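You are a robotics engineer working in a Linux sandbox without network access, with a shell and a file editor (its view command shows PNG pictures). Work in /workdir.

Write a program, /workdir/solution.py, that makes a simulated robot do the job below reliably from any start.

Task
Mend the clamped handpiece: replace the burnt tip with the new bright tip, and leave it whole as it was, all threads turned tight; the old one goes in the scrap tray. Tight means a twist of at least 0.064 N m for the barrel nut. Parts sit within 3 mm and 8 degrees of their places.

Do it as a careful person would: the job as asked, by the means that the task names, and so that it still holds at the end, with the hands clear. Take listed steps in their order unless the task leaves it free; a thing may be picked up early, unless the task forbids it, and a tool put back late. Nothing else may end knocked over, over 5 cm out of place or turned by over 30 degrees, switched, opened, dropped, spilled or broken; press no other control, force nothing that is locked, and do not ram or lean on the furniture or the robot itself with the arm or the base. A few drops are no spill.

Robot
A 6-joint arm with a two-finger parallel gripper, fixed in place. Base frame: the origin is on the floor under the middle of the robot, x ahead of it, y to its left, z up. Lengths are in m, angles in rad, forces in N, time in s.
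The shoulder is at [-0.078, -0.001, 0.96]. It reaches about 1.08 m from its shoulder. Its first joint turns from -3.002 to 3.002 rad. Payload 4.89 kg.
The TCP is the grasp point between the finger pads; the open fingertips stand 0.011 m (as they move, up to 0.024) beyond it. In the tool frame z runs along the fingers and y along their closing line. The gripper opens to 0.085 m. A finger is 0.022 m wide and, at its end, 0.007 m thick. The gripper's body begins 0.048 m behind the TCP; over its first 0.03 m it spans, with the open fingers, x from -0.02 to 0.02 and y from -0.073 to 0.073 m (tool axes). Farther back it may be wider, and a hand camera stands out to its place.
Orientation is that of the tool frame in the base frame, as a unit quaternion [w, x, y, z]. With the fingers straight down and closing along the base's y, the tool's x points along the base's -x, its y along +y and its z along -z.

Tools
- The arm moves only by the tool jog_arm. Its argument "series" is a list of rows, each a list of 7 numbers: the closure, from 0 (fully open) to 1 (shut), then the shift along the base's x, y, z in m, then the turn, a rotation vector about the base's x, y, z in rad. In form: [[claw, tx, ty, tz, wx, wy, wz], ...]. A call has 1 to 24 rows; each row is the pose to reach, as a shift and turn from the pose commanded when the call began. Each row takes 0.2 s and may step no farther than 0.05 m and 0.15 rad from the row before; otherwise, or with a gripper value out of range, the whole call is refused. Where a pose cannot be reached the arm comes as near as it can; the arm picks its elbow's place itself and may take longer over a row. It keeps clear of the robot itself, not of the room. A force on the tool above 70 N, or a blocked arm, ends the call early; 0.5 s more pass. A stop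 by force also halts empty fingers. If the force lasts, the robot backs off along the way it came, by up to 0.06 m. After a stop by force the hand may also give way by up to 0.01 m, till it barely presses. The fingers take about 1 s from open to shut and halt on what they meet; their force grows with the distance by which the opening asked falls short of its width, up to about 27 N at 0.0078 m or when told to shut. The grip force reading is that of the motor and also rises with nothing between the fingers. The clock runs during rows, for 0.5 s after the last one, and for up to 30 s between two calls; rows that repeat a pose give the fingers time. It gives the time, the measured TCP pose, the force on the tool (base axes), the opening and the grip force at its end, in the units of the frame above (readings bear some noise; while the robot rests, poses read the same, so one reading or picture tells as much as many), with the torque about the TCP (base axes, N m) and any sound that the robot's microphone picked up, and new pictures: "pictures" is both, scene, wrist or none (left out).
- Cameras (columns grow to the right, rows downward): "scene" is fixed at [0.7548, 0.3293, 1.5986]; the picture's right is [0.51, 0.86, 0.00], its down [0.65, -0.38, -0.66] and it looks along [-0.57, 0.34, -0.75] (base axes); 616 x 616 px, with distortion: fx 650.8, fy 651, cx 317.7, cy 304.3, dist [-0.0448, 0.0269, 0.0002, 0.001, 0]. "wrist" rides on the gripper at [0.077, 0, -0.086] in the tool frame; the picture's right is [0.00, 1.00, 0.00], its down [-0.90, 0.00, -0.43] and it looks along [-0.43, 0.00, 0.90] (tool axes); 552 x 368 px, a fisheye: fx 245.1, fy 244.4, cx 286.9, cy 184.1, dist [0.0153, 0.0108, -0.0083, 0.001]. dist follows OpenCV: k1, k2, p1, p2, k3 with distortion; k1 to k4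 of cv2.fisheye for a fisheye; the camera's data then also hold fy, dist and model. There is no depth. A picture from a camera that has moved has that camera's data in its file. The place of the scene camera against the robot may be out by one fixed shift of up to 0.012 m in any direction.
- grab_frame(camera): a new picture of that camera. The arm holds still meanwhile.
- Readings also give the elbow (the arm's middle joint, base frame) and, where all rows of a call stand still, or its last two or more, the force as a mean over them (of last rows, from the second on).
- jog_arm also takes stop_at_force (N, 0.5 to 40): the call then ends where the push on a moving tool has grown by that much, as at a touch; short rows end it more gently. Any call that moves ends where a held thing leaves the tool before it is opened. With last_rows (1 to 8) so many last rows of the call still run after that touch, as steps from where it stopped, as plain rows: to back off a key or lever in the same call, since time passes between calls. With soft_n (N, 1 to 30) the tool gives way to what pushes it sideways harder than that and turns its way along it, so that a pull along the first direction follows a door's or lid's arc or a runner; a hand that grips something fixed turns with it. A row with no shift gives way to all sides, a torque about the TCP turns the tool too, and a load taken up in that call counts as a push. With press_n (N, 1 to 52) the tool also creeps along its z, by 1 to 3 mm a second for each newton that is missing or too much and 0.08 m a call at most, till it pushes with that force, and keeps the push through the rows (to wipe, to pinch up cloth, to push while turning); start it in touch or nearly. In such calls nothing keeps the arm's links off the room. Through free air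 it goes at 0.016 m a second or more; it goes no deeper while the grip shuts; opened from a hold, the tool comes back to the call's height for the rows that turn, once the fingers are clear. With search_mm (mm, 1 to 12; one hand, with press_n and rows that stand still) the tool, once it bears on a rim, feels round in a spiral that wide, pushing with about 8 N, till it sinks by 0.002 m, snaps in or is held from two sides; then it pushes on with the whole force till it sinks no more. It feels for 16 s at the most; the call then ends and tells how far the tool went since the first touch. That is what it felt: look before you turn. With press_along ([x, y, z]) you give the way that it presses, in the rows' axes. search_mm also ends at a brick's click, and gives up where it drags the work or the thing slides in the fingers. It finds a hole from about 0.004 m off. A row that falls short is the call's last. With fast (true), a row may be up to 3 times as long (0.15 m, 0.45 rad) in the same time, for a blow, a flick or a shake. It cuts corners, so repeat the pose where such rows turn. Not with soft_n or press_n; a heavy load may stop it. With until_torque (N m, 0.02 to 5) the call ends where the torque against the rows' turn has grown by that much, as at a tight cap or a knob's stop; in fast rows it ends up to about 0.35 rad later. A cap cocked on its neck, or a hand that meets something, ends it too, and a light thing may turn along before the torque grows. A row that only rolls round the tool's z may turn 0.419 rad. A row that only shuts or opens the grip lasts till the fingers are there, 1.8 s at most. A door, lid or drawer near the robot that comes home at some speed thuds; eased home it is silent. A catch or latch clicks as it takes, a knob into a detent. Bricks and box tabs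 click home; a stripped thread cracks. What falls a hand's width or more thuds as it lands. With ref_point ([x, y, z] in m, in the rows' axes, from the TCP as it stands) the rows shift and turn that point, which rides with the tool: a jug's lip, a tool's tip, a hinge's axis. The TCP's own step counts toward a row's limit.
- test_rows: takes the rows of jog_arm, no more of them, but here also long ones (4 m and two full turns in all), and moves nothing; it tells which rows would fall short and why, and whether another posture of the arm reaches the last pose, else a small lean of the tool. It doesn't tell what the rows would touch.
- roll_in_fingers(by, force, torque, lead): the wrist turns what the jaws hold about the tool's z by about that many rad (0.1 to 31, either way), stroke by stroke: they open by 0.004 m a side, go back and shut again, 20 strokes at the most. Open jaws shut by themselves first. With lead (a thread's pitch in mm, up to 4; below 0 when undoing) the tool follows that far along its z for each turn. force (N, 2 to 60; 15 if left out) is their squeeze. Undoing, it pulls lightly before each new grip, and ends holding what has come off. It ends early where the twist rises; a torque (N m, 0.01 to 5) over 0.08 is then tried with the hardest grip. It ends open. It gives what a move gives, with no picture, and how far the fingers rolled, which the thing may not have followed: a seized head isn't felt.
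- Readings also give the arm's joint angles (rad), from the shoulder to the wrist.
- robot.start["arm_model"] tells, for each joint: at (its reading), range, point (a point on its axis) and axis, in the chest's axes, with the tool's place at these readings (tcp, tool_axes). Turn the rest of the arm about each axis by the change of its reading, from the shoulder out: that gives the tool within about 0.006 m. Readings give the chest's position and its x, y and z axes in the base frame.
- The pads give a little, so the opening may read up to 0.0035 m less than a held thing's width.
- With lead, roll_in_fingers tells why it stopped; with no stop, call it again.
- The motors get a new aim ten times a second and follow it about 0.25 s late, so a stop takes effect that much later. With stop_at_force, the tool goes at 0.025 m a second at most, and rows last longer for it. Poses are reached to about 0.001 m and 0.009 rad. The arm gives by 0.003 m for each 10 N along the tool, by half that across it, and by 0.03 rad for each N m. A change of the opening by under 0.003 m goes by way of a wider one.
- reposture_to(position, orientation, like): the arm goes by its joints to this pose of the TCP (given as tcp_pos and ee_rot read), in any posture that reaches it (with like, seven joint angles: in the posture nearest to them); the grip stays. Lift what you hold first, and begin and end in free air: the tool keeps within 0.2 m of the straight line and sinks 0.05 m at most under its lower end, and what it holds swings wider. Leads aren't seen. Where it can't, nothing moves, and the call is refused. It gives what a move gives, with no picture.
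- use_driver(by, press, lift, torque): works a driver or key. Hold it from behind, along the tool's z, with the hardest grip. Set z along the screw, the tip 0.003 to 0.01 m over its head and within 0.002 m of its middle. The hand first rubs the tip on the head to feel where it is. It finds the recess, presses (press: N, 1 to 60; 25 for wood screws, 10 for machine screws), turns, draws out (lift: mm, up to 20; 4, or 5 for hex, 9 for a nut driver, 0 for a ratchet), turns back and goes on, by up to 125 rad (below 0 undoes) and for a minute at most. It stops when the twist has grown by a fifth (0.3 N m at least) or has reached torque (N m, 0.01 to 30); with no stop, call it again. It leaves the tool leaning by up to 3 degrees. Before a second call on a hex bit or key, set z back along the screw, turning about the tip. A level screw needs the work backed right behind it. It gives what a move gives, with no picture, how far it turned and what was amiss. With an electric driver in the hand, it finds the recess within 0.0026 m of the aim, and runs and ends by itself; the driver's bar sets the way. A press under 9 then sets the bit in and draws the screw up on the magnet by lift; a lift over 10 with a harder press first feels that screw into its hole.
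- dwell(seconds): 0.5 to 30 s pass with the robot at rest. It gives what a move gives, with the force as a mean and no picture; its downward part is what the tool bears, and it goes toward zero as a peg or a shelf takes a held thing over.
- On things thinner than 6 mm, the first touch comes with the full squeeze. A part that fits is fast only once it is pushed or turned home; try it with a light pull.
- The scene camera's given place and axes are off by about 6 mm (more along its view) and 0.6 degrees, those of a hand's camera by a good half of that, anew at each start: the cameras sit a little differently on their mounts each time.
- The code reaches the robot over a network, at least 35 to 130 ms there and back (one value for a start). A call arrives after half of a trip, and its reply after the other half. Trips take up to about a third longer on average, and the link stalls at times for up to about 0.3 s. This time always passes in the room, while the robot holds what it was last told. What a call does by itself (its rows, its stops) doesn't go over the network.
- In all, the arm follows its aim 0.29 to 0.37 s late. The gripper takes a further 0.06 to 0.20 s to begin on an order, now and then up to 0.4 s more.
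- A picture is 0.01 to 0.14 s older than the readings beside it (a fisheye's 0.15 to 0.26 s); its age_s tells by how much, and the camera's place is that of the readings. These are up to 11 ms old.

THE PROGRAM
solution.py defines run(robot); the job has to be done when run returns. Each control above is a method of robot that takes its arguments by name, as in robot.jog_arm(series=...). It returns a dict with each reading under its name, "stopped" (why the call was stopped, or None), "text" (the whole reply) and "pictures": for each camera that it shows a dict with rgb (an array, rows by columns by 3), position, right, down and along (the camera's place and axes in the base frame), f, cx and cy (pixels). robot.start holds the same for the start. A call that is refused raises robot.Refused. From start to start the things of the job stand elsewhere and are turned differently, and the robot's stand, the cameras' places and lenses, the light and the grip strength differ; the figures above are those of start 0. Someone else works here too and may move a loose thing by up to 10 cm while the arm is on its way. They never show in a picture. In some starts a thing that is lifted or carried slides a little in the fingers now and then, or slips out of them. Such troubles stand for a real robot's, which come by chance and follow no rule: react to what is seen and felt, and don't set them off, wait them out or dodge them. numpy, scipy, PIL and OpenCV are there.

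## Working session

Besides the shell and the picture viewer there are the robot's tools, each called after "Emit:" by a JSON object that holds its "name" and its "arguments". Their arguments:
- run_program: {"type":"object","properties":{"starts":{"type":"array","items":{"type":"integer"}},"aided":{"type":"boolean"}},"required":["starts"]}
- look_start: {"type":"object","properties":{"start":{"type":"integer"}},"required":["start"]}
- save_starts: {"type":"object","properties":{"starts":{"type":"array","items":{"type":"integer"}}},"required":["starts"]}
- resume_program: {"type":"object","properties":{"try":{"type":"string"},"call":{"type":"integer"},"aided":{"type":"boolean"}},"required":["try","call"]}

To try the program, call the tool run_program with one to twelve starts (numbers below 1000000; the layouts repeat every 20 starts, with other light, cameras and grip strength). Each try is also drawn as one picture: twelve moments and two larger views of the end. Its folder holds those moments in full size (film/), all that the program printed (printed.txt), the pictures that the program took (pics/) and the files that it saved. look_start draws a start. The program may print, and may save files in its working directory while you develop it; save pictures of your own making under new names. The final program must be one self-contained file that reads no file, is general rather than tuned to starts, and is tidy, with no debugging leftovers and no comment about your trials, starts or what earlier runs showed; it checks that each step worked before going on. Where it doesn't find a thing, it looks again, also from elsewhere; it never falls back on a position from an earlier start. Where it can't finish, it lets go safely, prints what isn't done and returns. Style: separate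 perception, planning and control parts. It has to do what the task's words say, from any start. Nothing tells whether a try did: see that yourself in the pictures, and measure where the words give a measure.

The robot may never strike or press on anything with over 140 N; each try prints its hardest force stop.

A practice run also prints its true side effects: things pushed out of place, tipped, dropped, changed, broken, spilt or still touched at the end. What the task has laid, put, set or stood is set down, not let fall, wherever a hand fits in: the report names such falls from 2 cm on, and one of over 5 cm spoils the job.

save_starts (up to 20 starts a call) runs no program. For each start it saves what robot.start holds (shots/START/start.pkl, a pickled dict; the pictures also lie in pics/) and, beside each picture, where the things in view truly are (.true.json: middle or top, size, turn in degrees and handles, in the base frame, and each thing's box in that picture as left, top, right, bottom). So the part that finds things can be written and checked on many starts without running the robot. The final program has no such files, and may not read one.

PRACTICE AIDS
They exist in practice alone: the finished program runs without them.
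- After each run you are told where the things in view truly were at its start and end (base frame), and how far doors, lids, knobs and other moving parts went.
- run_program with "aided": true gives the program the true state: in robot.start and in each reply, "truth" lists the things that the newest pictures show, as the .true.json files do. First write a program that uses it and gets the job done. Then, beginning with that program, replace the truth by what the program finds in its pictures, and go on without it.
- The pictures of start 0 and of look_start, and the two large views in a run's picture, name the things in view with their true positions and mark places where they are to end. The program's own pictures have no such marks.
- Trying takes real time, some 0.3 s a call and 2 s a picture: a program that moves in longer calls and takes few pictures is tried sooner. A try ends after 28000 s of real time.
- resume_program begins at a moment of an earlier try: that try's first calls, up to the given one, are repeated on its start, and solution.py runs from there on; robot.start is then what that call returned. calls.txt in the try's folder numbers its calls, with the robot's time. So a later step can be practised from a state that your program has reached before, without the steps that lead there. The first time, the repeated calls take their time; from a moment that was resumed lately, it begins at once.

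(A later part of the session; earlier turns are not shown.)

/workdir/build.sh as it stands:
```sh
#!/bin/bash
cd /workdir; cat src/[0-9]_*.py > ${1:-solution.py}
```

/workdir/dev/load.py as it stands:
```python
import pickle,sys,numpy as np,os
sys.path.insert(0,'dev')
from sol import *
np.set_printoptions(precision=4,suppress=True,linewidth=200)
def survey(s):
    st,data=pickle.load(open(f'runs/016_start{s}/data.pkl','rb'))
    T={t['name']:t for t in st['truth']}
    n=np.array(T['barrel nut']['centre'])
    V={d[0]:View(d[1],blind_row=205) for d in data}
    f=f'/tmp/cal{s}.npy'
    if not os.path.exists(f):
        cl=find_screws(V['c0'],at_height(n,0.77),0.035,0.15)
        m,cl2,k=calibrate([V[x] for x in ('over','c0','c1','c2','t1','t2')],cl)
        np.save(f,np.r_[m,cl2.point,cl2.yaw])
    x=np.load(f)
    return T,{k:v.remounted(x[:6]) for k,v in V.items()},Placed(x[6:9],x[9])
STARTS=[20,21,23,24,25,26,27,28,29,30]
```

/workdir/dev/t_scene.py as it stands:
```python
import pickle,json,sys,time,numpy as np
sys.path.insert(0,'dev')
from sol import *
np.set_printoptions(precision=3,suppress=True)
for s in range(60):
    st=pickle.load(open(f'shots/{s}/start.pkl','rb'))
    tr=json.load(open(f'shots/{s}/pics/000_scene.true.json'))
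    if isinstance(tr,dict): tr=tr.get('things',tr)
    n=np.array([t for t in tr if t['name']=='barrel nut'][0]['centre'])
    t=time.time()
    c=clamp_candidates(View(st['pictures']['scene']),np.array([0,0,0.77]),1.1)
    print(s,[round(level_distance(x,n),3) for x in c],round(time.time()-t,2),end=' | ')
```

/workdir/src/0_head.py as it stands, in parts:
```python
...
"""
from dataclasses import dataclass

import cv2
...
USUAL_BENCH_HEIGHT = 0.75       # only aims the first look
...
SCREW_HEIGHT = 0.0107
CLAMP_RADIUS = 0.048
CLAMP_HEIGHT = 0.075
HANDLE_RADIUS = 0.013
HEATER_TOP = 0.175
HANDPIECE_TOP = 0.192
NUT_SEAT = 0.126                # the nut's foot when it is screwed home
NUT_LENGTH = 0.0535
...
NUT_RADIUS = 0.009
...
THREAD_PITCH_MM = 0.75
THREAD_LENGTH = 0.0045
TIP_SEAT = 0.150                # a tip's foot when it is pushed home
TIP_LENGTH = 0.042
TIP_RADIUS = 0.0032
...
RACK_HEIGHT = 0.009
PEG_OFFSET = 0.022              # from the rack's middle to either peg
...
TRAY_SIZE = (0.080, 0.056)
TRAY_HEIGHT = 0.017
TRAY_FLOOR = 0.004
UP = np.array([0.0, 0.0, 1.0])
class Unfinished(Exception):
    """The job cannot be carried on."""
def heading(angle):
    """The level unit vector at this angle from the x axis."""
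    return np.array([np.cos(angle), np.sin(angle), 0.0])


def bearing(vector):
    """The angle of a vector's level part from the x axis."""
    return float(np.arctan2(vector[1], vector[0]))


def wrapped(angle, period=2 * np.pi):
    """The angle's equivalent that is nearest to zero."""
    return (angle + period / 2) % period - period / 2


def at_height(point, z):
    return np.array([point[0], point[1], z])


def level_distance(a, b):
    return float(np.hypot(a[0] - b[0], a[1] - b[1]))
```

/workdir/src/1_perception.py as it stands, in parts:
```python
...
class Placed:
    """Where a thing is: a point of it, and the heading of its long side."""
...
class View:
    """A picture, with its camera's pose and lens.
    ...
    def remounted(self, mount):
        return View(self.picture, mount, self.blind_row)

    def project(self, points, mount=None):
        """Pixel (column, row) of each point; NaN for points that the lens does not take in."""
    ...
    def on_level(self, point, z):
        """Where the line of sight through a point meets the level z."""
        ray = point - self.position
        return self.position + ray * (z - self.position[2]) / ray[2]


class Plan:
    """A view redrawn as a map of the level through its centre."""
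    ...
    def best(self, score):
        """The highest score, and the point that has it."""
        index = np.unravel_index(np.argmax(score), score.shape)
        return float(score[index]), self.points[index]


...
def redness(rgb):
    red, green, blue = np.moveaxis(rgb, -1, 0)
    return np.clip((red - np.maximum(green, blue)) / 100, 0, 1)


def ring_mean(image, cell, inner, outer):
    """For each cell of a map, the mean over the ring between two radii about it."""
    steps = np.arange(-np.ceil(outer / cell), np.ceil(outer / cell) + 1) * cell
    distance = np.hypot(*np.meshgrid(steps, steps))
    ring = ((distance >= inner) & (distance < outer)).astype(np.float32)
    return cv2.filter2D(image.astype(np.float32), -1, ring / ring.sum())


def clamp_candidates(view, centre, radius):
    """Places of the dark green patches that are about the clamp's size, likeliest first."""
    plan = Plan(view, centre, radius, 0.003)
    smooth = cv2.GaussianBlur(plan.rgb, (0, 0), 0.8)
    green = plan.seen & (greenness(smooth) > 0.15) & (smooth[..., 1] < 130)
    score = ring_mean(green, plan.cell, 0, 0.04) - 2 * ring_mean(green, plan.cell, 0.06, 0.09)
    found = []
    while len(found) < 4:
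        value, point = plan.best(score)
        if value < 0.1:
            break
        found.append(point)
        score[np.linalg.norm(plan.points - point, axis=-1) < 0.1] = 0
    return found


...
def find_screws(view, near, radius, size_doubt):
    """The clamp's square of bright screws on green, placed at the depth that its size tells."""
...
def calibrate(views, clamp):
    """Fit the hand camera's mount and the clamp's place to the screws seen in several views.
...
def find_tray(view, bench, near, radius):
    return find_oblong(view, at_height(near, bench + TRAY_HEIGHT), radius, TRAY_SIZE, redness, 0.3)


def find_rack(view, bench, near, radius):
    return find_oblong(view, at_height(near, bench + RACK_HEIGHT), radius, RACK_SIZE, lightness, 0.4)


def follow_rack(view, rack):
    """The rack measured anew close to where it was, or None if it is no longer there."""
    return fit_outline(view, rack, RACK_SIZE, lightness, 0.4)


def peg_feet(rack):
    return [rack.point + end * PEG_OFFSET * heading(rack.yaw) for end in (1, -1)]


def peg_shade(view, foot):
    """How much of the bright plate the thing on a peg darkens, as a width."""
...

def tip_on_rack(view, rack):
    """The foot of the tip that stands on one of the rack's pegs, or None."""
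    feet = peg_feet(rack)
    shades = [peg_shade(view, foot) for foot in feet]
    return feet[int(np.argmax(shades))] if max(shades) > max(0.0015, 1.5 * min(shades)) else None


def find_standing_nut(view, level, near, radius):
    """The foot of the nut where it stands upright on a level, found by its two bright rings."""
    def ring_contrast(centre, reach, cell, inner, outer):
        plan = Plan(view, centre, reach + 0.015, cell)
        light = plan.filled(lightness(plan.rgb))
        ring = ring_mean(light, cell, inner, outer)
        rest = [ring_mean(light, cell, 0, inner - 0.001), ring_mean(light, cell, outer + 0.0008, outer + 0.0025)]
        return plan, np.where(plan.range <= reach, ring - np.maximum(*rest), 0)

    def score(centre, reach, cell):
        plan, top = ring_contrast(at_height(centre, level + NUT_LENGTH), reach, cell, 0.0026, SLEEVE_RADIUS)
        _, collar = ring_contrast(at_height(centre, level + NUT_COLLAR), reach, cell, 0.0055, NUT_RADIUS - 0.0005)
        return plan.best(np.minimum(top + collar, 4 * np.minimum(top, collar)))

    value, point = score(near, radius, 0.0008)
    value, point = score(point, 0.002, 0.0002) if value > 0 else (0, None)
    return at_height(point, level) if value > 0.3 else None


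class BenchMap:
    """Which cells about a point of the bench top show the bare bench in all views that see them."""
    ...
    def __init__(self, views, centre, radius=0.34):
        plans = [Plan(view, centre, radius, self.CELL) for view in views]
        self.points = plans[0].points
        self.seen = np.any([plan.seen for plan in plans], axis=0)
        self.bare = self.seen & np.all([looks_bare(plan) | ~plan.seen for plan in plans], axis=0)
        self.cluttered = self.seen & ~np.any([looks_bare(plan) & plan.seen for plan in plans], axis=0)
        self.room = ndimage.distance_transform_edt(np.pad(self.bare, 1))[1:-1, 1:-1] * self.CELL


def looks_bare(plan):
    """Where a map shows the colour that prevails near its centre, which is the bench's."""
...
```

View /tmp/m.png

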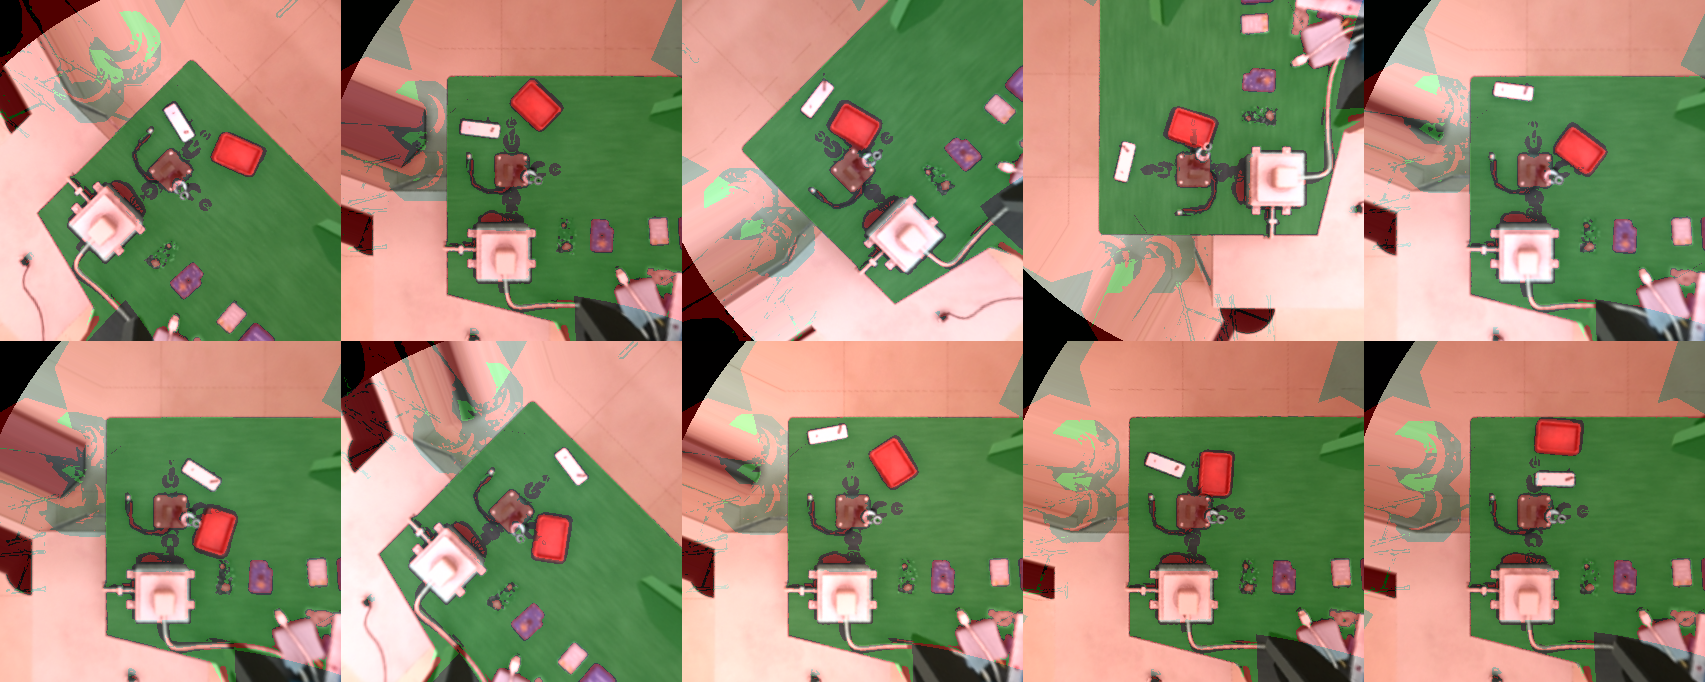

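```bash
cd /workdir; python3 - <<'E'
p='src/1_perception.py'; s=open(p).read()
s=s.replace('''        self.bare = self.seen & np.all([looks_bare(plan) | ~plan.seen for plan in plans], axis=0)
        self.cluttered = self.seen & ~np.any([looks_bare(plan) & plan.seen for plan in plans], axis=0)
        self.room = ndimage.distance_transform_edt(np.pad(self.bare, 1))[1:-1, 1:-1] * self.CELL
''','''        votes = [looks_bare(plan) for plan in plans]
        bare = self.seen & np.all([vote | ~plan.seen for vote, plan in zip(votes, plans)], axis=0)
        self.bare = largest_patch(bare)
        self.cluttered = self.seen & ~np.any([vote & plan.seen for vote, plan in zip(votes, plans)], axis=0)
        self.room = ndimage.distance_transform_edt(np.pad(self.bare, 1))[1:-1, 1:-1] * self.CELL


def largest_patch(mask):
    labels, count = ndimage.label(mask)
    return labels == 1 + np.argmax(np.bincount(labels.ravel())[1:]) if count else mask
''')
s=s.replace('''    while len(found) < 4:
        value, point = plan.best(score)
        if value < 0.1:
            break
''','''    beside_tray = ring_mean(plan.seen & (redness(smooth) > 0.5), plan.cell, 0, 0.25) > 0.008
    score = np.where(score > 0.1, score + beside_tray, 0)
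    while len(found) < 4:
        value, point = plan.best(score)
        if value <= 0:
            break
''')
s=s.replace('''    found = []
    beside_tray''','''    beside_tray''').replace('''score + beside_tray, 0)
''','''score + beside_tray, 0)
    found = []
''')
s=s.replace('''def find_standing_nut(''','''def tray_holds_tip(view, tray, bench):
    """Whether something of a tip's size hides the red of the tray."""
    plan = Plan(view, at_height(tray.point, bench + TRAY_HEIGHT), TRAY_SIZE[0], 0.0005)
    offsets = plan.points - tray.point
    inside = np.abs(offsets @ heading(tray.yaw)) < TRAY_SIZE[0] / 2 - 0.003
    inside &= np.abs(offsets @ heading(tray.yaw + np.pi / 2)) < TRAY_SIZE[1] / 2 - 0.003
    hidden = largest_patch(inside & plan.seen & (redness(plan.rgb) < 0.3))
    return hidden.sum() * plan.cell ** 2 > 0.3 * TIP_LENGTH * 2 * TIP_RADIUS


def find_standing_nut(''')
open(p,'w').write(s)
E
cat > src/2_planning.py <<'E'
# ------------------------------------------------------------------------------------------
# Planning
# ------------------------------------------------------------------------------------------
HAND_DOWN = Rotation.from_rotvec([np.pi, 0, 0])
FULL_OPENING = 0.085
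FINGER_REACH = 0.024            # from the TCP to the ends of nearly shut fingers
NUT_HANG = 0.027                # from the TCP down to the foot of a held part
OLD_TIP_HANG = 0.036
NEW_TIP_HANG = 0.0305
NUT_OPENING = 0.040
TIP_OPENING = 0.028
CLUTTER_HEIGHT = 0.06           # assumed of whatever else stands on the bench


@dataclass
class Pose:
    """A pose of the hand.

    yaw is the heading of the hand camera's side with the fingers straight down; lean is the
    rotation vector that then tips the hand over.
    """
    point: np.ndarray
    yaw: float
    lean: np.ndarray = field(default_factory=lambda: np.zeros(3))

    @property
    def rotation(self):
        return Rotation.from_rotvec(self.lean) * Rotation.from_rotvec(self.yaw * UP) * HAND_DOWN

    @property
    def axis(self):
        """The way the fingers point."""
        return self.rotation.apply(UP)

    def at(self, point):
        return Pose(np.asarray(point, float), self.yaw, self.lean)

    def raised(self, height):
        return self.at(self.point + height * UP)

    @staticmethod
    def of(point, rotation):
        turn_axis = np.cross(-UP, rotation.apply(UP))
        tilt = np.arctan2(np.linalg.norm(turn_axis), -rotation.apply(UP)[2])
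        lean = turn_axis * tilt / max(np.linalg.norm(turn_axis), 1e-9)
        upright = Rotation.from_rotvec(-lean) * rotation
        return Pose(np.asarray(point, float), bearing(upright.apply([1, 0, 0])), lean)


def lean_toward(direction, tilt):
    """The lean that tips the top of the hand toward a heading."""
    return np.cross(UP, heading(direction)) * tilt


class Kinematics:
    """What the arm can reach, and the ways between poses that keep its last joint in range."""

    def __init__(self, start):
        model = start['arm_model']
        points = np.array(model['point']) + start['chest position']
        tcp = np.array(model['tcp']) + start['chest position']
        lateral, wrist_axis, tool_axis = (np.array(model['axis'][n]) for n in (1, 5, 6))
        self.base = points[0]
        self.side_offset = (points[5] - points[0]) @ lateral
        self.stretch = sum(np.linalg.norm(np.cross(points[b] - points[a], lateral)) for a, b in ((1, 3), (3, 4)))
        self.wrist_offset = (points[5] - points[6]) @ wrist_axis
        self.hand_length = (tcp - points[5]) @ tool_axis

    def facing(self, pose):
        """The first joint's angle at a pose."""
        wrist = pose.point - self.hand_length * pose.axis - self.base
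        return bearing(wrist) - np.arcsin(min(1.0, self.side_offset / np.hypot(*wrist[:2])))

    def neutral_yaw(self, point):
        """The yaw that has the last joint in the middle of its range."""
        return self.facing(Pose(point, 0.0)) + np.pi

    def shortfall(self, pose):
        """How far a pose lies beyond easy reach; negative within it."""
        lateral = heading(self.facing(pose) + np.pi / 2)
        inward = np.cross(lateral, pose.axis)
        joint = pose.point - self.hand_length * pose.axis + self.wrist_offset * inward / np.linalg.norm(inward)
        return np.linalg.norm(np.cross(joint - self.base, lateral)) - (self.stretch - 0.012)

    def can_take(self, pose):
        inward = np.cross(heading(self.facing(pose) + np.pi / 2), pose.axis)
        sine = np.linalg.norm(inward)
        roll = np.arccos(np.clip(pose.rotation.apply([1, 0, 0]) @ inward / sine, -1, 1))
        return self.shortfall(pose) < 0 and sine > 0.5 and roll < 2.75

    def within_reach(self, pose):
        """The pose, drawn toward the robot as far as it takes to reach it."""
        while self.shortfall(pose) > 0 and level_distance(pose.point, self.base) > 0.3:
            pose = pose.at(pose.point - 0.005 * heading(bearing(pose.point - self.base)))
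        return pose

    def path(self, start, goal, step):
        """Poses from start to goal, swinging round the robot, at most one step apart."""
        def coordinates(pose):
            offset = pose.point - self.base
            middle = self.facing(pose) + np.pi
            return np.array([np.hypot(*offset[:2]), bearing(offset), offset[2],
                             middle + wrapped(pose.yaw - middle), *pose.lean])

        a, b = coordinates(start), coordinates(goal)
        length = np.linalg.norm([b[0] - a[0], max(a[0], b[0]) * (b[1] - a[1]), b[2] - a[2]])
        turn = abs(b[3] - a[3]) + np.linalg.norm(b[4:] - a[4:])
        count = max(1, int(np.ceil(max(length / step, turn / 0.13))))
        return [Pose(self.base + c[0] * heading(c[1]) + c[2] * UP, c[3], c[4:])
                for c in np.linspace(a, b, count + 1)[1:]]


def hand_balls(opening):
    """The hand above its fingertips as balls: x, y, z in the tool frame, and radius."""
    half = opening / 2
    one_side = [(0, half + 0.003, 0.0, 0.012), (0, half + 0.02, -0.03, 0.018), (0, 0.052, -0.07, 0.024),
                (-0.043, 0.012, -0.1, 0.022)]
    middle = [(0, 0, -0.075, 0.025), (0.055, 0, -0.12, 0.012), (0.083, 0, -0.102, 0.023)]
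    body = [(0, 0, -z, 0.043) for z in (0.125, 0.16, 0.2, 0.24)]
    return np.array(one_side + [(x, -y, z, r) for x, y, z, r in one_side] + middle + body)


def clearance(pose, opening, columns):
    """The least gap between the hand and upright columns, given as rows of x, y, radius, top."""
    balls = hand_balls(opening)
    centres = pose.point + pose.rotation.apply(balls[:, :3])
    beside = np.linalg.norm(centres[:, None, :2] - columns[:, :2], axis=-1) - columns[:, 2]
    above = centres[:, None, 2] - columns[:, 3]
    gaps = np.where(np.maximum(beside, above) > 0, np.hypot(beside.clip(0), above.clip(0)), np.maximum(beside, above))
    return float((gaps - balls[:, 3:]).min())


class Workplace:
    """What is known of the bench and the things on it, and the poses that follow from that."""

    def __init__(self, kinematics, clamp, views):
        self.kinematics = kinematics
        self.bench = clamp.point[2] - SCREW_HEIGHT
        self.axis = at_height(clamp.point, self.bench)
        self.safe_height = self.bench + HANDPIECE_TOP + 0.055
        self.map = BenchMap(views, self.axis)
        self.tray = None
        self.rack = None
        self.nut = None             # its foot, while it stands on the bench

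    def on_axis(self, height):
        """The upright pose on the handpiece's axis, at a height above the bench."""
        return Pose(self.axis + height * UP, self.kinematics.neutral_yaw(self.axis))

    def columns(self, apart_from):
        """The things that the hand has to keep clear of, but for the one at this place."""
        things = [(self.axis, HANDLE_RADIUS, HANDPIECE_TOP), (self.axis, CLAMP_RADIUS - 0.008, CLAMP_HEIGHT)]
        loose = [(self.nut, NUT_RADIUS, NUT_LENGTH)] if self.nut is not None else []
        if self.rack is not None:
            loose += [(foot, TIP_RADIUS, RACK_HEIGHT + TIP_LENGTH) for foot in peg_feet(self.rack)
                      if level_distance(self.rack.point, apart_from) > PEG_OFFSET + 0.01]
        things += [thing for thing in loose if level_distance(thing[0], apart_from) > 0.01]
        return np.array([(point[0], point[1], radius, self.bench + top) for point, radius, top in things])

    def clutter(self):
        """Columns for the broad things on the map, other than those of the job."""
        points = self.map.points[::5, ::5][ndimage.binary_erosion(self.map.cluttered, iterations=3)[::5, ::5]]
        for known in [self.axis] + [thing.point for thing in (self.tray, self.rack) if thing is not None]:
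            points = points[np.linalg.norm(points[:, :2] - known[:2], axis=1) > 0.055]
        return np.column_stack([points[:, :2], np.full((len(points), 2), [0.005, self.bench + CLUTTER_HEIGHT])])

    def best_pose(self, options, opening, yaw_now):
        """Of (pose, cost) options, the reachable one with most room and least turning."""
        clutter = self.clutter()
        rated = []
        for pose, cost in options:
            room = clearance(pose, opening, self.columns(pose.point))
            if self.kinematics.can_take(pose) and room > 0.003:
                loose_room = clearance(pose, opening, clutter) if len(clutter) else 1.0
                neutral = self.kinematics.neutral_yaw(pose.point)
                turn = abs(wrapped(pose.yaw - neutral) - wrapped(yaw_now - neutral))
                rated.append((min(room, 0.025) + 0.3 * min(loose_room, 0.01) - 0.001 * turn - cost, pose))
        if not rated:
            raise Unfinished('the hand has no room there')
        return max(rated, key=lambda entry: entry[0])[1]

    def upright_pose(self, point, opening, yaw_now):
        """The best pose with the fingers straight down at a point."""
        options = [(Pose(point, yaw_now + turn), 0.0) for turn in np.arange(24) * np.pi / 12]
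        return self.best_pose(options, opening, yaw_now)

    def tray_pose(self, hang, yaw_now):
        """The pose that rests a held tip's foot on the tray's floor, tilted to lie down along the tray."""
        options = []
        for tilt, end, skew, side in product((0.55, 0.3), (0, np.pi), (0, -0.5, 0.5), (0, np.pi)):
            direction = self.tray.yaw + end + skew
            pose = Pose(np.zeros(3), direction + side, lean_toward(direction, tilt))
            foot = at_height(self.tray.point, self.bench + TRAY_FLOOR + TIP_RADIUS * np.sin(tilt))
            foot -= (TIP_LENGTH / 2 - 0.002) * heading(direction)
            options.append((pose.at(foot - hang * pose.axis), 0.008 * abs(skew) + 0.02 * (0.55 - tilt)))
        return self.best_pose(options, TIP_OPENING, yaw_now)

    def free_spots(self):
        """Bare places near the handpiece where a part can stand, best first."""
        points, room = self.map.points[::3, ::3].reshape(-1, 3), self.map.room[::3, ::3].ravel()
        for thing in (self.tray, self.rack):
            if thing is not None:
                room = np.minimum(room, np.linalg.norm(points[:, :2] - thing.point[:2], axis=1) - 0.04)
        distance = np.linalg.norm(points - self.axis, axis=1)
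        score = np.where((distance > 0.1) & (room > 0.022), np.minimum(room, 0.07) - 0.25 * distance, -np.inf)
        spots = []
        for index in np.argsort(-score)[:np.isfinite(score).sum()]:
            point = points[index]
            if all(level_distance(point, spot) > 0.04 for spot in spots) and len(spots) < 6:
                if self.kinematics.shortfall(Pose(at_height(point, self.safe_height), 0.0)) < 0:
                    spots.append(point)
        return spots


E
cat > src/3_control.py <<'E'
# ------------------------------------------------------------------------------------------
# Control
# ------------------------------------------------------------------------------------------
class Slipped(Exception):
    """The held part has left the fingers."""


class Arm:
    """The robot's motions, in terms of poses."""
    ROWS_PER_CALL = 22

    def __init__(self, robot):
        self.robot = robot
        self.reading = robot.start
        self.kinematics = Kinematics(robot.start)
        self.mount = np.zeros(6)
        self.closure = 0.0
        self.holding = False

    @property
    def pose(self):
        w, x, y, z = self.reading['ee_rot']
        return Pose.of(self.reading['tcp_pos'], Rotation.from_quat([x, y, z, w]))

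    @property
    def width(self):
        return self.reading['gripper_width']

    def jog(self, poses, **options):
        """Pass through poses in one call. Returns why it stopped early, or None."""
        now = self.pose
        rows = [[self.closure, *(pose.point - now.point), *(pose.rotation * now.rotation.inv()).as_rotvec()]
                for pose in poses]
        self.reading = self.robot.jog_arm(series=np.array(rows).tolist(), **options)
        stopped = self.reading['stopped']
        if self.holding and stopped:
            self.reading = self.robot.dwell(seconds=0.5)
        if self.holding and self.width < TIP_RADIUS:
            self.holding = False
            raise Slipped
        return stopped

    def move(self, goal, step=0.045, **options):
        """Go to a pose. Returns whether the arm got through without being stopped."""
        for _ in range(40):
            path = self.kinematics.path(self.pose, goal, step)
            if self.jog(path[:self.ROWS_PER_CALL], **options):
                return False
            if len(path) <= self.ROWS_PER_CALL:
                return True
        return False

    def go(self, goal, step=0.045):
        """Go to a pose through free air."""
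        if not (self.move(goal, step) or self.move(goal, 0.01, stop_at_force=10)):
            raise Unfinished('the arm is blocked')
        if np.linalg.norm(self.pose.point - goal.point) > 0.02:
            raise Unfinished('the arm cannot reach')

    def settle(self, goal, tolerance=0.0006):
        """Correct the hand's small errors of place at a pose that it has come to."""
        for _ in range(8):
            error = goal.point - self.pose.point
            tilt = np.linalg.norm(goal.lean - self.pose.lean)
            if np.hypot(*error[:2]) < tolerance and abs(error[2]) < 0.001 and tilt < 0.01:
                return
            self.move(goal.at(goal.point - 0.2 * error), stop_at_force=10)

    def approach(self, goal):
        """Go the last stretch to a pose warily. Returns False if the hand met something."""
        if not self.move(goal, 0.005, stop_at_force=8):
            return False
        self.settle(goal)
        return True

    def feel_down(self, goal):
        """Creep down toward a pose till the hand or its load touches. Returns whether it did."""
        last_touch = np.inf
        for _ in range(4):
            if self.move(goal, 0.0005, stop_at_force=2.5):
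                return False
            if last_touch - self.pose.point[2] < 0.001:
                break
            last_touch = self.pose.point[2]
        return True

    def search(self, force, radius_mm):
        """Press the held part down, feeling for the seat that takes it."""
        self.jog([self.pose] * 3, press_n=force, search_mm=radius_mm, press_along=[0, 0, -1])

    def open(self, opening):
        self.holding = False
        self.closure = 1 - opening / FULL_OPENING
        self.jog([self.pose] * 2)

    def close_on(self, thickness):
        """Shut the fingers. Returns whether they hold something of about this thickness."""
        self.closure = 1.0
        self.jog([self.pose] * 3)
        self.holding = thickness - 0.0035 < self.width < thickness + 0.0025
        return self.holding

    def roll(self, angle, **options):
        """Turn the nut along its thread. Returns the angle turned and why that ended, or ''."""
        self.reading = self.robot.roll_in_fingers(by=angle, force=20, lead=np.sign(angle) * THREAD_PITCH_MM, **options)
        self.holding = self.width < 2 * NUT_RADIUS + 0.0025
        self.closure = 1.0 if self.holding else 1 - self.width / FULL_OPENING
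        return abs(self.reading.get('fingers rolled', 0.0)), self.reading['stopped'] or ''

    def look(self):
        """The hand camera's view, taken once the arm is at rest."""
        self.jog([self.pose] * 2)
        view = View(self.robot.grab_frame(camera='wrist')['pictures']['wrist'], self.mount)
        fingertip = self.pose.point + self.pose.rotation.apply([0.011, 0, FINGER_REACH])
        view.blind_row = view.project(fingertip)[1] - 10
        return view

    def look_at_scene(self):
        return View(self.robot.grab_frame(camera='scene')['pictures']['scene'])


E
cat > src/4_job.py <<'E'
# ------------------------------------------------------------------------------------------
# The job
# ------------------------------------------------------------------------------------------
TIGHTENING_TORQUE = 0.11        # N m, well above the 0.064 asked for
THREAD_ANGLE = 2 * np.pi * THREAD_LENGTH * 1000 / THREAD_PITCH_MM
ATTEMPTS = 6


class Job:
    def __init__(self, robot):
        self.arm = Arm(robot)
        self.kinematics = self.arm.kinematics
        self.scene = View(robot.start['pictures']['scene'])
        self.place = None

    # -- getting about -----------------------------------------------------------------------

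    def rise(self):
        """Take the hand up to where it passes over everything."""
        pose = self.arm.pose
        if pose.point[2] < self.place.safe_height - 0.005:
            clear = self.kinematics.within_reach(pose.at(at_height(pose.point, self.place.safe_height)))
            if pose.point[2] < self.place.bench + 0.08:
                self.arm.go(pose.at(at_height(pose.point, self.place.bench + 0.1)), 0.03)
            self.arm.go(clear)

    def go_over(self, pose, extra_height=0.0):
        """Travel at a safe height to above a pose."""
        self.rise()
        self.arm.go(self.kinematics.within_reach(pose.at(at_height(pose.point, self.place.safe_height + extra_height))))

    def look_over(self, point, yaw=None, extra_height=0.0):
        """A view from above a point."""
        if yaw is None:
            neutral = self.kinematics.neutral_yaw(point)
            yaw = neutral + np.clip(wrapped(self.arm.pose.yaw - neutral), -2, 2)
        self.go_over(Pose(point - 0.05 * heading(yaw), yaw), extra_height)
        return self.arm.look()

    def views_about(self, point):
        """Views of the bench about a point: from above it, then from all round."""
        yield self.look_over(point)
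        neutral = self.kinematics.neutral_yaw(point)
        for turn in (0, -np.pi / 2, np.pi / 2):
            yield self.look_over(point + 0.08 * heading(neutral + turn), neutral + turn, 0.04)
        yield self.look_over(point - 0.08 * heading(neutral), neutral, 0.04)

    def locate(self, find, near, name):
        """What find(view, near, radius) finds about a place, seen in the end from right above."""
        for view in self.views_about(near):
            found = find(view, near, 0.25)
            if found is not None and level_distance(found.point, view.position) > 0.06:
                found = find(self.look_over(found.point), found.point, 0.12)
            if found is not None:
                return found
        raise Unfinished(f'the {name} is not to be seen')

    # -- survey ------------------------------------------------------------------------------

    def first_sight_of_clamp(self):
        """Find the clamp with the hand camera, where the scene camera suggests or by a sweep."""
        height = max(self.arm.pose.point[2], USUAL_BENCH_HEIGHT + 0.35)

        def clamp_below(point):
            yaw = self.kinematics.neutral_yaw(point)
            pose = Pose(at_height(point - 0.07 * heading(yaw), height), yaw)
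            self.arm.go(self.kinematics.within_reach(pose))
            view = self.arm.look()
            for patch in clamp_candidates(view, point, 0.4):
                clamp = find_screws(view, patch, 0.035, 0.15)
                if clamp is not None:
                    return clamp
            return None

        base = at_height(self.kinematics.base, USUAL_BENCH_HEIGHT + SCREW_HEIGHT)
        for fresh in (False, True):
            for point in clamp_candidates(self.arm.look_at_scene() if fresh else self.scene, base, 1.0):
                clamp = clamp_below(point)
                if clamp is not None:
                    return clamp
        seen_from_scene = self.scene.on_level(self.scene.position + self.scene.axes[:, 2], base[2])
        for turn in (0, 0.35, -0.35, 0.7, -0.7, 1.05, -1.05):
            clamp = clamp_below(base + 0.65 * heading(bearing(seen_from_scene - base) + turn))
            if clamp is not None:
                return clamp
        raise Unfinished('the clamp is not to be seen')

    def survey(self):
        """Measure the hand camera's mount and the handpiece's place, and map the bench."""
        clamp = self.first_sight_of_clamp()
        neutral = self.kinematics.neutral_yaw(clamp.point)
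        square = neutral + wrapped(clamp.yaw - neutral, np.pi / 2)
        outward = neutral + np.pi
        above = clamp.point + (HANDPIECE_TOP + 0.045) * UP
        views = []
        for extra_height in (0.0, 0.03, 0.06):
            for turn, tilt in ((-1, 0), (-1, 0.45), (0, 0), (1, 0.45), (1, 0)):
                point = above + extra_height * UP + tilt * (0.09 * heading(outward) + 0.045 * UP)
                pose = Pose(point, square + turn * np.pi / 2, lean_toward(neutral, tilt))
                self.arm.go(self.kinematics.within_reach(pose))
                views.append(self.arm.look())
            mount, measured, agreeing = calibrate(views, clamp)
            if agreeing >= 5:
                break
        else:
            raise Unfinished('the views of the clamp do not agree')
        self.arm.mount = mount
        views = [view.remounted(mount) for view in views]
        self.place = place = Workplace(self.kinematics, measured, views)
        for view in reversed(views):
            place.tray = place.tray or find_tray(view, place.bench, place.axis, 0.25)
            place.rack = place.rack or find_loaded_rack(view, place.bench, place.axis, 0.25)

    # -- the nut -----------------------------------------------------------------------------

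    def straddle_axis(self, height, opening):
        """Bring the open fingers down the handpiece's axis to a height."""
        pose = self.place.on_axis(height)
        if level_distance(self.arm.pose.point, pose.point) > 0.003 or self.arm.width < opening - 0.003:
            self.go_over(pose)
            self.arm.open(opening)
        if not self.arm.approach(pose):
            raise Unfinished('the fingers met something at the handpiece')

    def lift_off_axis(self):
        """Draw the held part up off the handpiece without prying at what is inside it."""
        pose = self.place.on_axis(0)
        top = Pose(at_height(pose.point, self.place.safe_height), self.arm.pose.yaw)
        while self.arm.pose.point[2] < top.point[2] - 0.012:
            stage = top.at(at_height(top.point, min(top.point[2], self.arm.pose.point[2] + 0.025)))
            if not self.arm.move(stage, 0.003, stop_at_force=12):
                return False
        return True

    def unscrew_nut(self):
        """Ends with the nut in the fingers, above the handpiece."""
        self.straddle_axis(NUT_SEAT + NUT_HANG, NUT_OPENING)
        if not self.arm.close_on(2 * NUT_RADIUS):
            raise Unfinished('the barrel nut is not between the fingers')
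        turned, options = 0.0, {}
        while turned < 3 * THREAD_ANGLE:
            angle, stopped = self.arm.roll(-31, **options)
            turned += max(angle, 5.0 if stopped else 0.0)
            if self.arm.holding and self.lift_off_axis():
                return
            if stopped:
                options = {'torque': 0.3}
            self.recentre(min(turned / THREAD_ANGLE, 1) * THREAD_LENGTH)
        raise Unfinished('the barrel nut does not come off')

    def recentre(self, nut_rise):
        """Set the open fingers square about the nut again, between spells of turning."""
        if self.arm.holding:
            self.arm.open(NUT_OPENING)
        self.arm.settle(self.place.on_axis(NUT_SEAT + nut_rise + NUT_HANG))

    def stand_nut(self):
        """Stand the held nut on a bare spot of the bench."""
        for spot in self.place.free_spots():
            pose = self.place.upright_pose(spot + NUT_HANG * UP, NUT_OPENING, self.arm.pose.yaw)
            if is_bare(self.look_over(spot, pose.yaw), spot, 0.02):
                self.go_over(pose)
                self.set_down(pose)
                self.place.nut = at_height(self.arm.pose.point, self.place.bench)
                self.arm.open(NUT_OPENING)
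                self.arm.go(self.arm.pose.raised(0.07), 0.015)
                return
        raise Unfinished('there is no bare spot for the barrel nut')

    def set_down(self, pose):
        """Lower the held part till it rests, which should be at about this pose."""
        self.arm.go(pose.raised(0.06))
        self.arm.move(pose.raised(0.008), 0.004, stop_at_force=4)
        if not self.arm.feel_down(pose.raised(-0.008)):
            raise Unfinished('the part found nothing to rest on')

    def pick_up_nut(self):
        place, arm = self.place, self.arm

        def find(view, near, radius):
            foot = find_standing_nut(view, place.bench, near, radius)
            return None if foot is None else Placed(foot)

        for _ in range(ATTEMPTS):
            place.nut = self.locate(find, place.nut, 'barrel nut').point
            pose = place.upright_pose(place.nut + NUT_HANG * UP, NUT_OPENING, arm.pose.yaw)
            self.go_over(pose)
            arm.open(NUT_OPENING)
            arm.go(pose.raised(0.1))
            foot = find_standing_nut(arm.look(), place.bench, place.nut, 0.006)
            if foot is None:
                continue
            pose = pose.at(foot + NUT_HANG * UP)
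            arm.go(pose.raised(0.06))
            if arm.approach(pose) and arm.close_on(2 * NUT_RADIUS):
                return
            arm.open(NUT_OPENING)
        raise Unfinished('the barrel nut could not be picked up')

    def thread_on(self, seat, hang, top, force):
        """Push the held part over the handpiece's top and down to its seat. Returns whether it sits."""
        over = self.place.on_axis(top + hang + 0.012)
        self.go_over(over)
        for radius_mm in (4, 7):
            self.arm.approach(over)
            self.arm.search(force, radius_mm)
            if self.arm.pose.point[2] < self.place.bench + seat + hang + 0.012:
                return True
            self.arm.go(self.arm.pose.at(at_height(self.arm.pose.point, over.point[2])), 0.004)
        return False

    def tighten_nut(self):
        """Turn the nut, which rests on the start of its thread, till it is tight."""
        turned = 0.0
        while turned < 3 * THREAD_ANGLE:
            angle, stopped = self.arm.roll(31, torque=TIGHTENING_TORQUE)
            turned += angle
            if 'rose to the torque' in stopped:
                return turned > 0.8 * THREAD_ANGLE
            turned += 5.0 if stopped else 0.0
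            self.recentre(max(1 - turned / THREAD_ANGLE, 0) * THREAD_LENGTH)
        return False

    # -- the tips ----------------------------------------------------------------------------

    def pull_old_tip(self):
        self.straddle_axis(TIP_SEAT + OLD_TIP_HANG, TIP_OPENING)
        if not (self.arm.close_on(2 * TIP_RADIUS) and self.lift_off_axis()):
            raise Unfinished('the burnt tip does not come off the heater')

    def locate_tray(self):
        place = self.place
        place.tray = self.locate(lambda view, near, radius: find_tray(view, place.bench, near, radius),
                                 place.tray.point if place.tray else place.axis, 'scrap tray')

    def lay_in_tray(self):
        place, arm = self.place, self.arm
        for _ in range(ATTEMPTS):
            self.locate_tray()
            pose = place.tray_pose(OLD_TIP_HANG, arm.pose.yaw)
            self.go_over(pose)
            arm.go(pose.raised(0.1))
            tray = find_tray(arm.look(), place.bench, place.tray.point, 0.03)
            if tray is not None and level_distance(tray.point, place.tray.point) < 0.005:
                self.set_down(pose)
                arm.open(TIP_OPENING - 0.004)
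                arm.go(arm.pose.at(arm.pose.point - 0.04 * pose.axis), 0.01)
                return
        raise Unfinished('the scrap tray does not stay in place')

    def pick_up_new_tip(self):
        place, arm = self.place, self.arm
        for _ in range(ATTEMPTS):
            place.rack = self.locate(lambda view, near, radius: find_loaded_rack(view, place.bench, near, radius),
                                     place.rack.point if place.rack else place.axis, 'bright tip')
            pose = place.upright_pose(peg_feet(place.rack)[0] + NEW_TIP_HANG * UP, TIP_OPENING, arm.pose.yaw)
            self.go_over(pose)
            arm.open(TIP_OPENING)
            arm.go(pose.raised(0.085))
            rack = follow_rack(arm.look(), place.rack)
            if rack is None:
                continue
            pose = pose.at(peg_feet(rack)[0] + NEW_TIP_HANG * UP)
            arm.go(pose.raised(0.045))
            if arm.approach(pose) and arm.close_on(2 * TIP_RADIUS):
                arm.go(arm.pose.raised(0.02), 0.003)
                return
            arm.open(TIP_OPENING)
        raise Unfinished('the bright tip could not be picked up')

    # -- the steps ---------------------------------------------------------------------------

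    def take_nut_off(self):
        self.unscrew_nut()
        self.stand_nut()

    def scrap_old_tip(self):
        self.pull_old_tip()
        self.lay_in_tray()
        view = self.look_over(self.place.tray.point)
        tray = find_tray(view, self.place.bench, self.place.tray.point, 0.12)
        if tray is None or not tray_holds_tip(view, tray, self.place.bench):
            raise Unfinished('the burnt tip is not in the tray')

    def fit_new_tip(self):
        self.pick_up_new_tip()
        if not self.thread_on(TIP_SEAT, NEW_TIP_HANG, HEATER_TOP, 6):
            raise Unfinished('the bright tip does not go on the heater')
        self.arm.open(TIP_OPENING)

    def put_nut_back(self):
        self.pick_up_nut()
        self.place.nut = None
        if not self.thread_on(NUT_SEAT + THREAD_LENGTH, NUT_HANG, HANDPIECE_TOP, 5):
            raise Unfinished('the barrel nut does not go over the tip')
        if not self.tighten_nut():
            raise Unfinished('the barrel nut does not turn tight')
        self.arm.open(NUT_OPENING)
        self.rise()


def run(robot):
    job = Job(robot)
    steps = [('finding the handpiece', job.survey),
             ('taking the barrel nut off', job.take_nut_off),
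             ('scrapping the burnt tip', job.scrap_old_tip),
             ('fitting the bright tip', job.fit_new_tip),
             ('screwing the barrel nut tight', job.put_nut_back)]
    for index, (_, step) in enumerate(steps):
        try:
            step()
        except (Unfinished, Slipped, robot.Refused) as trouble:
            print(f"Stopped: {trouble!r}. Not done: {', '.join(name for name, _ in steps[index:])}.")
            debug_look(job)
            return
    print('Done: the bright tip is fitted, the nut is tight and the burnt tip is in the tray.')
E
python3 - <<'E'
p='/workdir/src/0_head.py'; s=open(p).read()
s=s.replace("from dataclasses import dataclass\n","from dataclasses import dataclass, field\nfrom itertools import product\n"); open(p,'w').write(s)
p='/workdir/src/1_perception.py'; s=open(p).read()
old=s[s.index("def tip_on_rack("):s.index("def tray_holds_tip(")]
new='''def find_loaded_rack(view, bench, near, radius):
    """The rack if a tip stands on it, headed toward that tip's peg; else None."""
    rack = find_rack(view, bench, near, radius)
    if rack is None:
        return None
    front, back = (peg_shade(view, foot) for foot in peg_feet(rack))
    if max(front, back) < max(0.0018, 1.4 * min(front, back)):
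        return None
    return Placed(rack.point, rack.yaw + (np.pi if back > front else 0))


'''
s=s.replace(old,new)
s=s.replace('''def largest_patch(''','''def is_bare(view, point, radius):
    """Whether nothing lies on the bench within a radius of a point."""
    plan = Plan(view, point, 0.12, 0.001)
    return np.mean((looks_bare(plan) & plan.seen)[plan.range < radius]) > 0.99


def largest_patch(''')
open(p,'w').write(s)
E
cat > src/debug.py <<'E'


# ---- development only ----
import pickle, traceback
_SKIP = ('clock', 'tcp_pos', 'ee_rot', 'wrist_force', 'torque', 'gripper_width', 'finger_force', 'joint angles', 'elbow', 'chest', 'joints allow', 'mean force')
_LOG = []
_FILE = []
class _Spy:
    def __init__(self, robot):
        self._r = robot; self.start = robot.start; self.Refused = robot.Refused; self.n = 0
    def __getattr__(self, name):
        def call(**kw):
            r = getattr(self._r, name)(**kw); self.n += 1
            where = '>'.join(f.name for f in traceback.extract_stack()[:-1] if f.name not in ('run', '_run', 'jog', '<module>'))[-70:]
            opts = {k: v for k, v in kw.items() if k != 'series'}
            if name == 'grab_frame':
                _LOG.append((self.n, where, r['pictures'], r.get('truth'), self.last))
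                tr = [(t['name'], t.get('centre', t.get('top')), t.get('yaw'), t.get('tilt')) for t in r.get('truth') or [] if t['name'] in ('barrel nut', 'burnt tip', 'bright tip', 'scrap')]
                _FILE.append(f'{self.n} {where} PIC {tr}')
            else:
                self.last = {k: r[k] for k in ('tcp_pos', 'ee_rot', 'gripper_width')}
                extra = [l for l in r['text'].split('\n') if not l.startswith(_SKIP)]
                _FILE.append(f"{self.n} {where} {opts or ''} t{r['clock']} p{r['tcp_pos']} F{r.get('mean force', r['wrist_force'])} w{r['gripper_width']} j7 {r['joint angles'][6]} {' '.join(extra)}")
            return r
        return call
def debug_look(job):
    try:
        job.rise()
        for v in job.views_about(job.place.axis): pass
        job.arm.look_at_scene()
    except Exception as e:
        print('debug look failed', repr(e))
_run = run
_JOBS = []
_init = Job.__init__
def _spy_init(self, robot):
    _init(self, robot); _JOBS.append(self)
Job.__init__ = _spy_init
def run(robot):
    try:
        _run(_Spy(robot))
    finally:
        j = _JOBS[-1]
        open('trace.txt', 'w').write('\n'.join(_FILE) + '\n')
        pickle.dump((j.arm.mount, j.place and j.place.axis, _LOG), open('log.pkl', 'wb'))
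E
./build.sh dev/sol.py; cat dev/sol.py src/debug.py > solution.py; python3 dev/t_scene.py; cat > /tmp/a.py <<'E'
import sys; sys.path.insert(0,'dev')
from load import *
for s in STARTS:
    T,V,cl=survey(s)
    st,data=pickle.load(open(f'runs/016_start{s}/data.pkl','rb'))
    K=Kinematics(st); W=Workplace(K,cl,[V[k] for k in ('c0','c1','c2','t1','t2')])
    for k in ('c0','c1','c2'):
        W.tray=W.tray or find_tray(V[k],W.bench,W.axis,0.25); W.rack=W.rack or find_loaded_rack(V[k],W.bench,W.axis,0.25)
    sp=W.free_spots(); y=K.neutral_yaw(W.axis)
    p=W.tray_pose(0.036,y); g=W.upright_pose(peg_feet(W.rack)[0]+0.03*UP,0.028,y)
    print(s,'spot',sp[0]-W.axis,'tray',p.lean,round(wrapped(p.yaw-y),2),round(clearance(p,0.028,W.columns(p.point)),3),'tip',round(wrapped(g.yaw-y),2),round(clearance(g,0.028,W.columns(g.point)),3), (g.point-T['bright tip']['centre'])[:2])
print(vars(K))
E
python3 /tmp/a.py
```

```text
0 [0.015] 1.18 | 1 [0.019, 0.584] 0.84 | 2 [0.01, 0.807] 0.85 | 3 [0.009, 0.718] 0.74 | 4 [0.009] 0.63 | 5 [0.013, 0.596] 0.62 | 6 [0.015, 0.869] 0.73 | 7 [0.011] 0.74 | 8 [0.005, 0.662] 0.61 | 9 [0.016, 0.811] 0.67 | 10 [0.011, 0.717] 0.76 | 11 [0.008] 0.6 | 12 [0.011] 0.63 | 13 [0.006] 0.71 | 14 [0.012] 0.69 | 15 [0.017] 0.67 | 16 [0.007] 0.7 | 17 [0.009] 0.67 | 18 [0.008, 1.332, 1.187] 0.72 | 19 [0.009] 0.63 | 20 [0.001, 1.095] 0.75 | 21 [0.014] 0.65 | 22 [0.003] 0.7 | 23 [0.01] 0.67 | 24 [0.013] 0.63 | 25 [0.013] 0.7 | 26 [0.012, 0.983, 0.703] 0.91 | 27 [0.006, 0.777] 0.74 | 28 [0.012, 0.652] 0.75 | 29 [0.004] 0.67 | 30 [0.005] 0.67 | 31 [0.005, 1.296] 0.74 | 32 [0.003] 0.85 | 33 [0.022] 0.7 | 34 [0.021] 0.63 | 35 [0.01] 0.6 | 36 [0.012, 1.317] 0.66 | 37 [0.01] 0.6 | 38 [0.007, 1.508] 0.65 | 39 [0.018, 0.755] 0.69 | 40 [0.023, 0.745] 0.69 | 41 [0.001] 0.65 |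 42 [0.018] 0.77 | 43 [0.016, 0.816, 1.048] 0.7 | 44 [0.016] 0.74 | 45 [0.014, 0.874] 0.87 | 46 [0.021] 0.82 | 47 [0.015] 0.61 | 48 [0.007] 0.81 | 49 [0.012] 0.68 | 50 [0.015, 1.849] 0.85 | 51 [0.011] 0.73 | 52 [0.023] 0.71 | 53 [0.01] 0.72 | 54 [0.005] 0.97 | 55 [0.008] 0.66 | 56 [0.017] 0.63 | 57 [0.016, 0.755] 0.74 | 58 [0.018, 0.694] 0.67 | 59 [0.009] 0.68 | 20 spot [0.02  0.098 0.   ] tray [ 0.0395  0.5486 -0.    ] -0.99 0.077 tip -1.57 0.01 [0.0005 0.0007]
21 spot [ 0.146 -0.058  0.   ] tray [ 0.3801 -0.3975  0.    ] -2.49 0.036 tip 0.26 0.012 [0.0003 0.0002]
23 spot [-0.118 -0.022  0.   ] tray [ 0.4718 -0.2828  0.    ] -1.35 0.025 tip -1.05 0.048 [0.0011 0.    ]
24 spot [-0.112 -0.142  0.   ] tray [ 0.3996 -0.3779  0.    ] -1.08 0.017 tip 0.0 0.031 [ 0.0008 -0.0011]
25 spot [0.188 0.026 0.   ] tray [-0.0738  0.545   0.    ] -0.05 0.034 tip 1.05 0.072 [0.0006 0.0009]
26 spot [-0.064 -0.088  0.   ] tray [-0.5377  0.1156  0.    ] 1.16 0.024 tip 1.57 0.021 [-0.0004  0.0008]
27 spot [ 0.014 -0.106  0.   ] tray [-0.5254  0.1628  0.    ] 0.24 0.027 tip 0.52 0.049 [-0.0014  0.0004]
28 spot [0.164 0.026 0.   ] tray [ 0.4648 -0.294   0.    ] -2.32 0.038 tip 1.05 0.075 [0.0001 0.0008]
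29 spot [ 0.152 -0.052  0.   ] tray [ 0.5483  0.0432 -0.    ] -1.58 0.024 tip 0.52 0.014 [0.0002 0.0005]
30 spot [ 0.152 -0.064  0.   ] tray [-0.0522  0.5475  0.    ] 0.01 0.027 tip -0.26 0.015 [0.0011 0.0004]
{'base': array([0.0599, 0.    , 0.9602]), 'side_offset': np.float64(0.13400608), 'stretch': np.float64(0.816970806809769), 'wrist_offset': np.float64(0.09998772), 'hand_length': np.float64(0.242)}
```

Emit:
{"name": "run_program", "arguments": {"starts": [20], "aided": true}}

```text
start 20: the program ran to its end; ended at 348 s after 117 calls; force stops 0; side effects: it old is still touched; picture: runs/018_start20/film.png
truly, at the start (base frame, m): bright tip middle [0.438, 0.602, 0.79], turned 58.0 degrees; barrel nut middle [0.41, 0.679, 0.913], turned 45.0 degrees; burnt tip middle [0.41, 0.679, 0.931], turned 45.0 degrees; scrap top [0.538, 0.646, 0.764], turned 114.0 degrees
truly, at the end (base frame, m): bright tip middle [0.438, 0.602, 0.79], turned 58.0 degrees; barrel nut middle [0.43, 0.777, 0.787], turned -139.0 degrees; burnt tip middle [0.465, 0.738, 1.032], turned 45.0 degrees; scrap top [0.538, 0.646, 0.764], turned 114.0 degrees; charger plug middle [0.286, 0.774, 0.802], turned -135.0 degrees; scrap tray middle [0.538, 0.646, 0.769], turned 114.0 degrees; dead board middle [0.396, 0.849, 0.761], turned -129.0 degrees; tip rack middle [0.426, 0.584, 0.77], turned 58.0 degrees; donor board middle [0.445, 0.898, 0.761], turned -132.0 degrees; phone cell middle [0.53, 0.969, 0.763], turned -139.0 degrees; charger cord middle [0.304, 0.945, 0.78]; white usb-a plug middle [0.415, 0.982, 0.764], turned -162.0 degrees; phone cell middle [0.576, 1.022, 0.763], turned -139.0 degrees; cleaning rag middle [0.405, 1.044, 0.764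]
Stopped: Unfinished('the scrap tray does not stay in place'). Not done: scrapping the burnt tip, fitting the bright tip, screwing the barrel nut tight.
```

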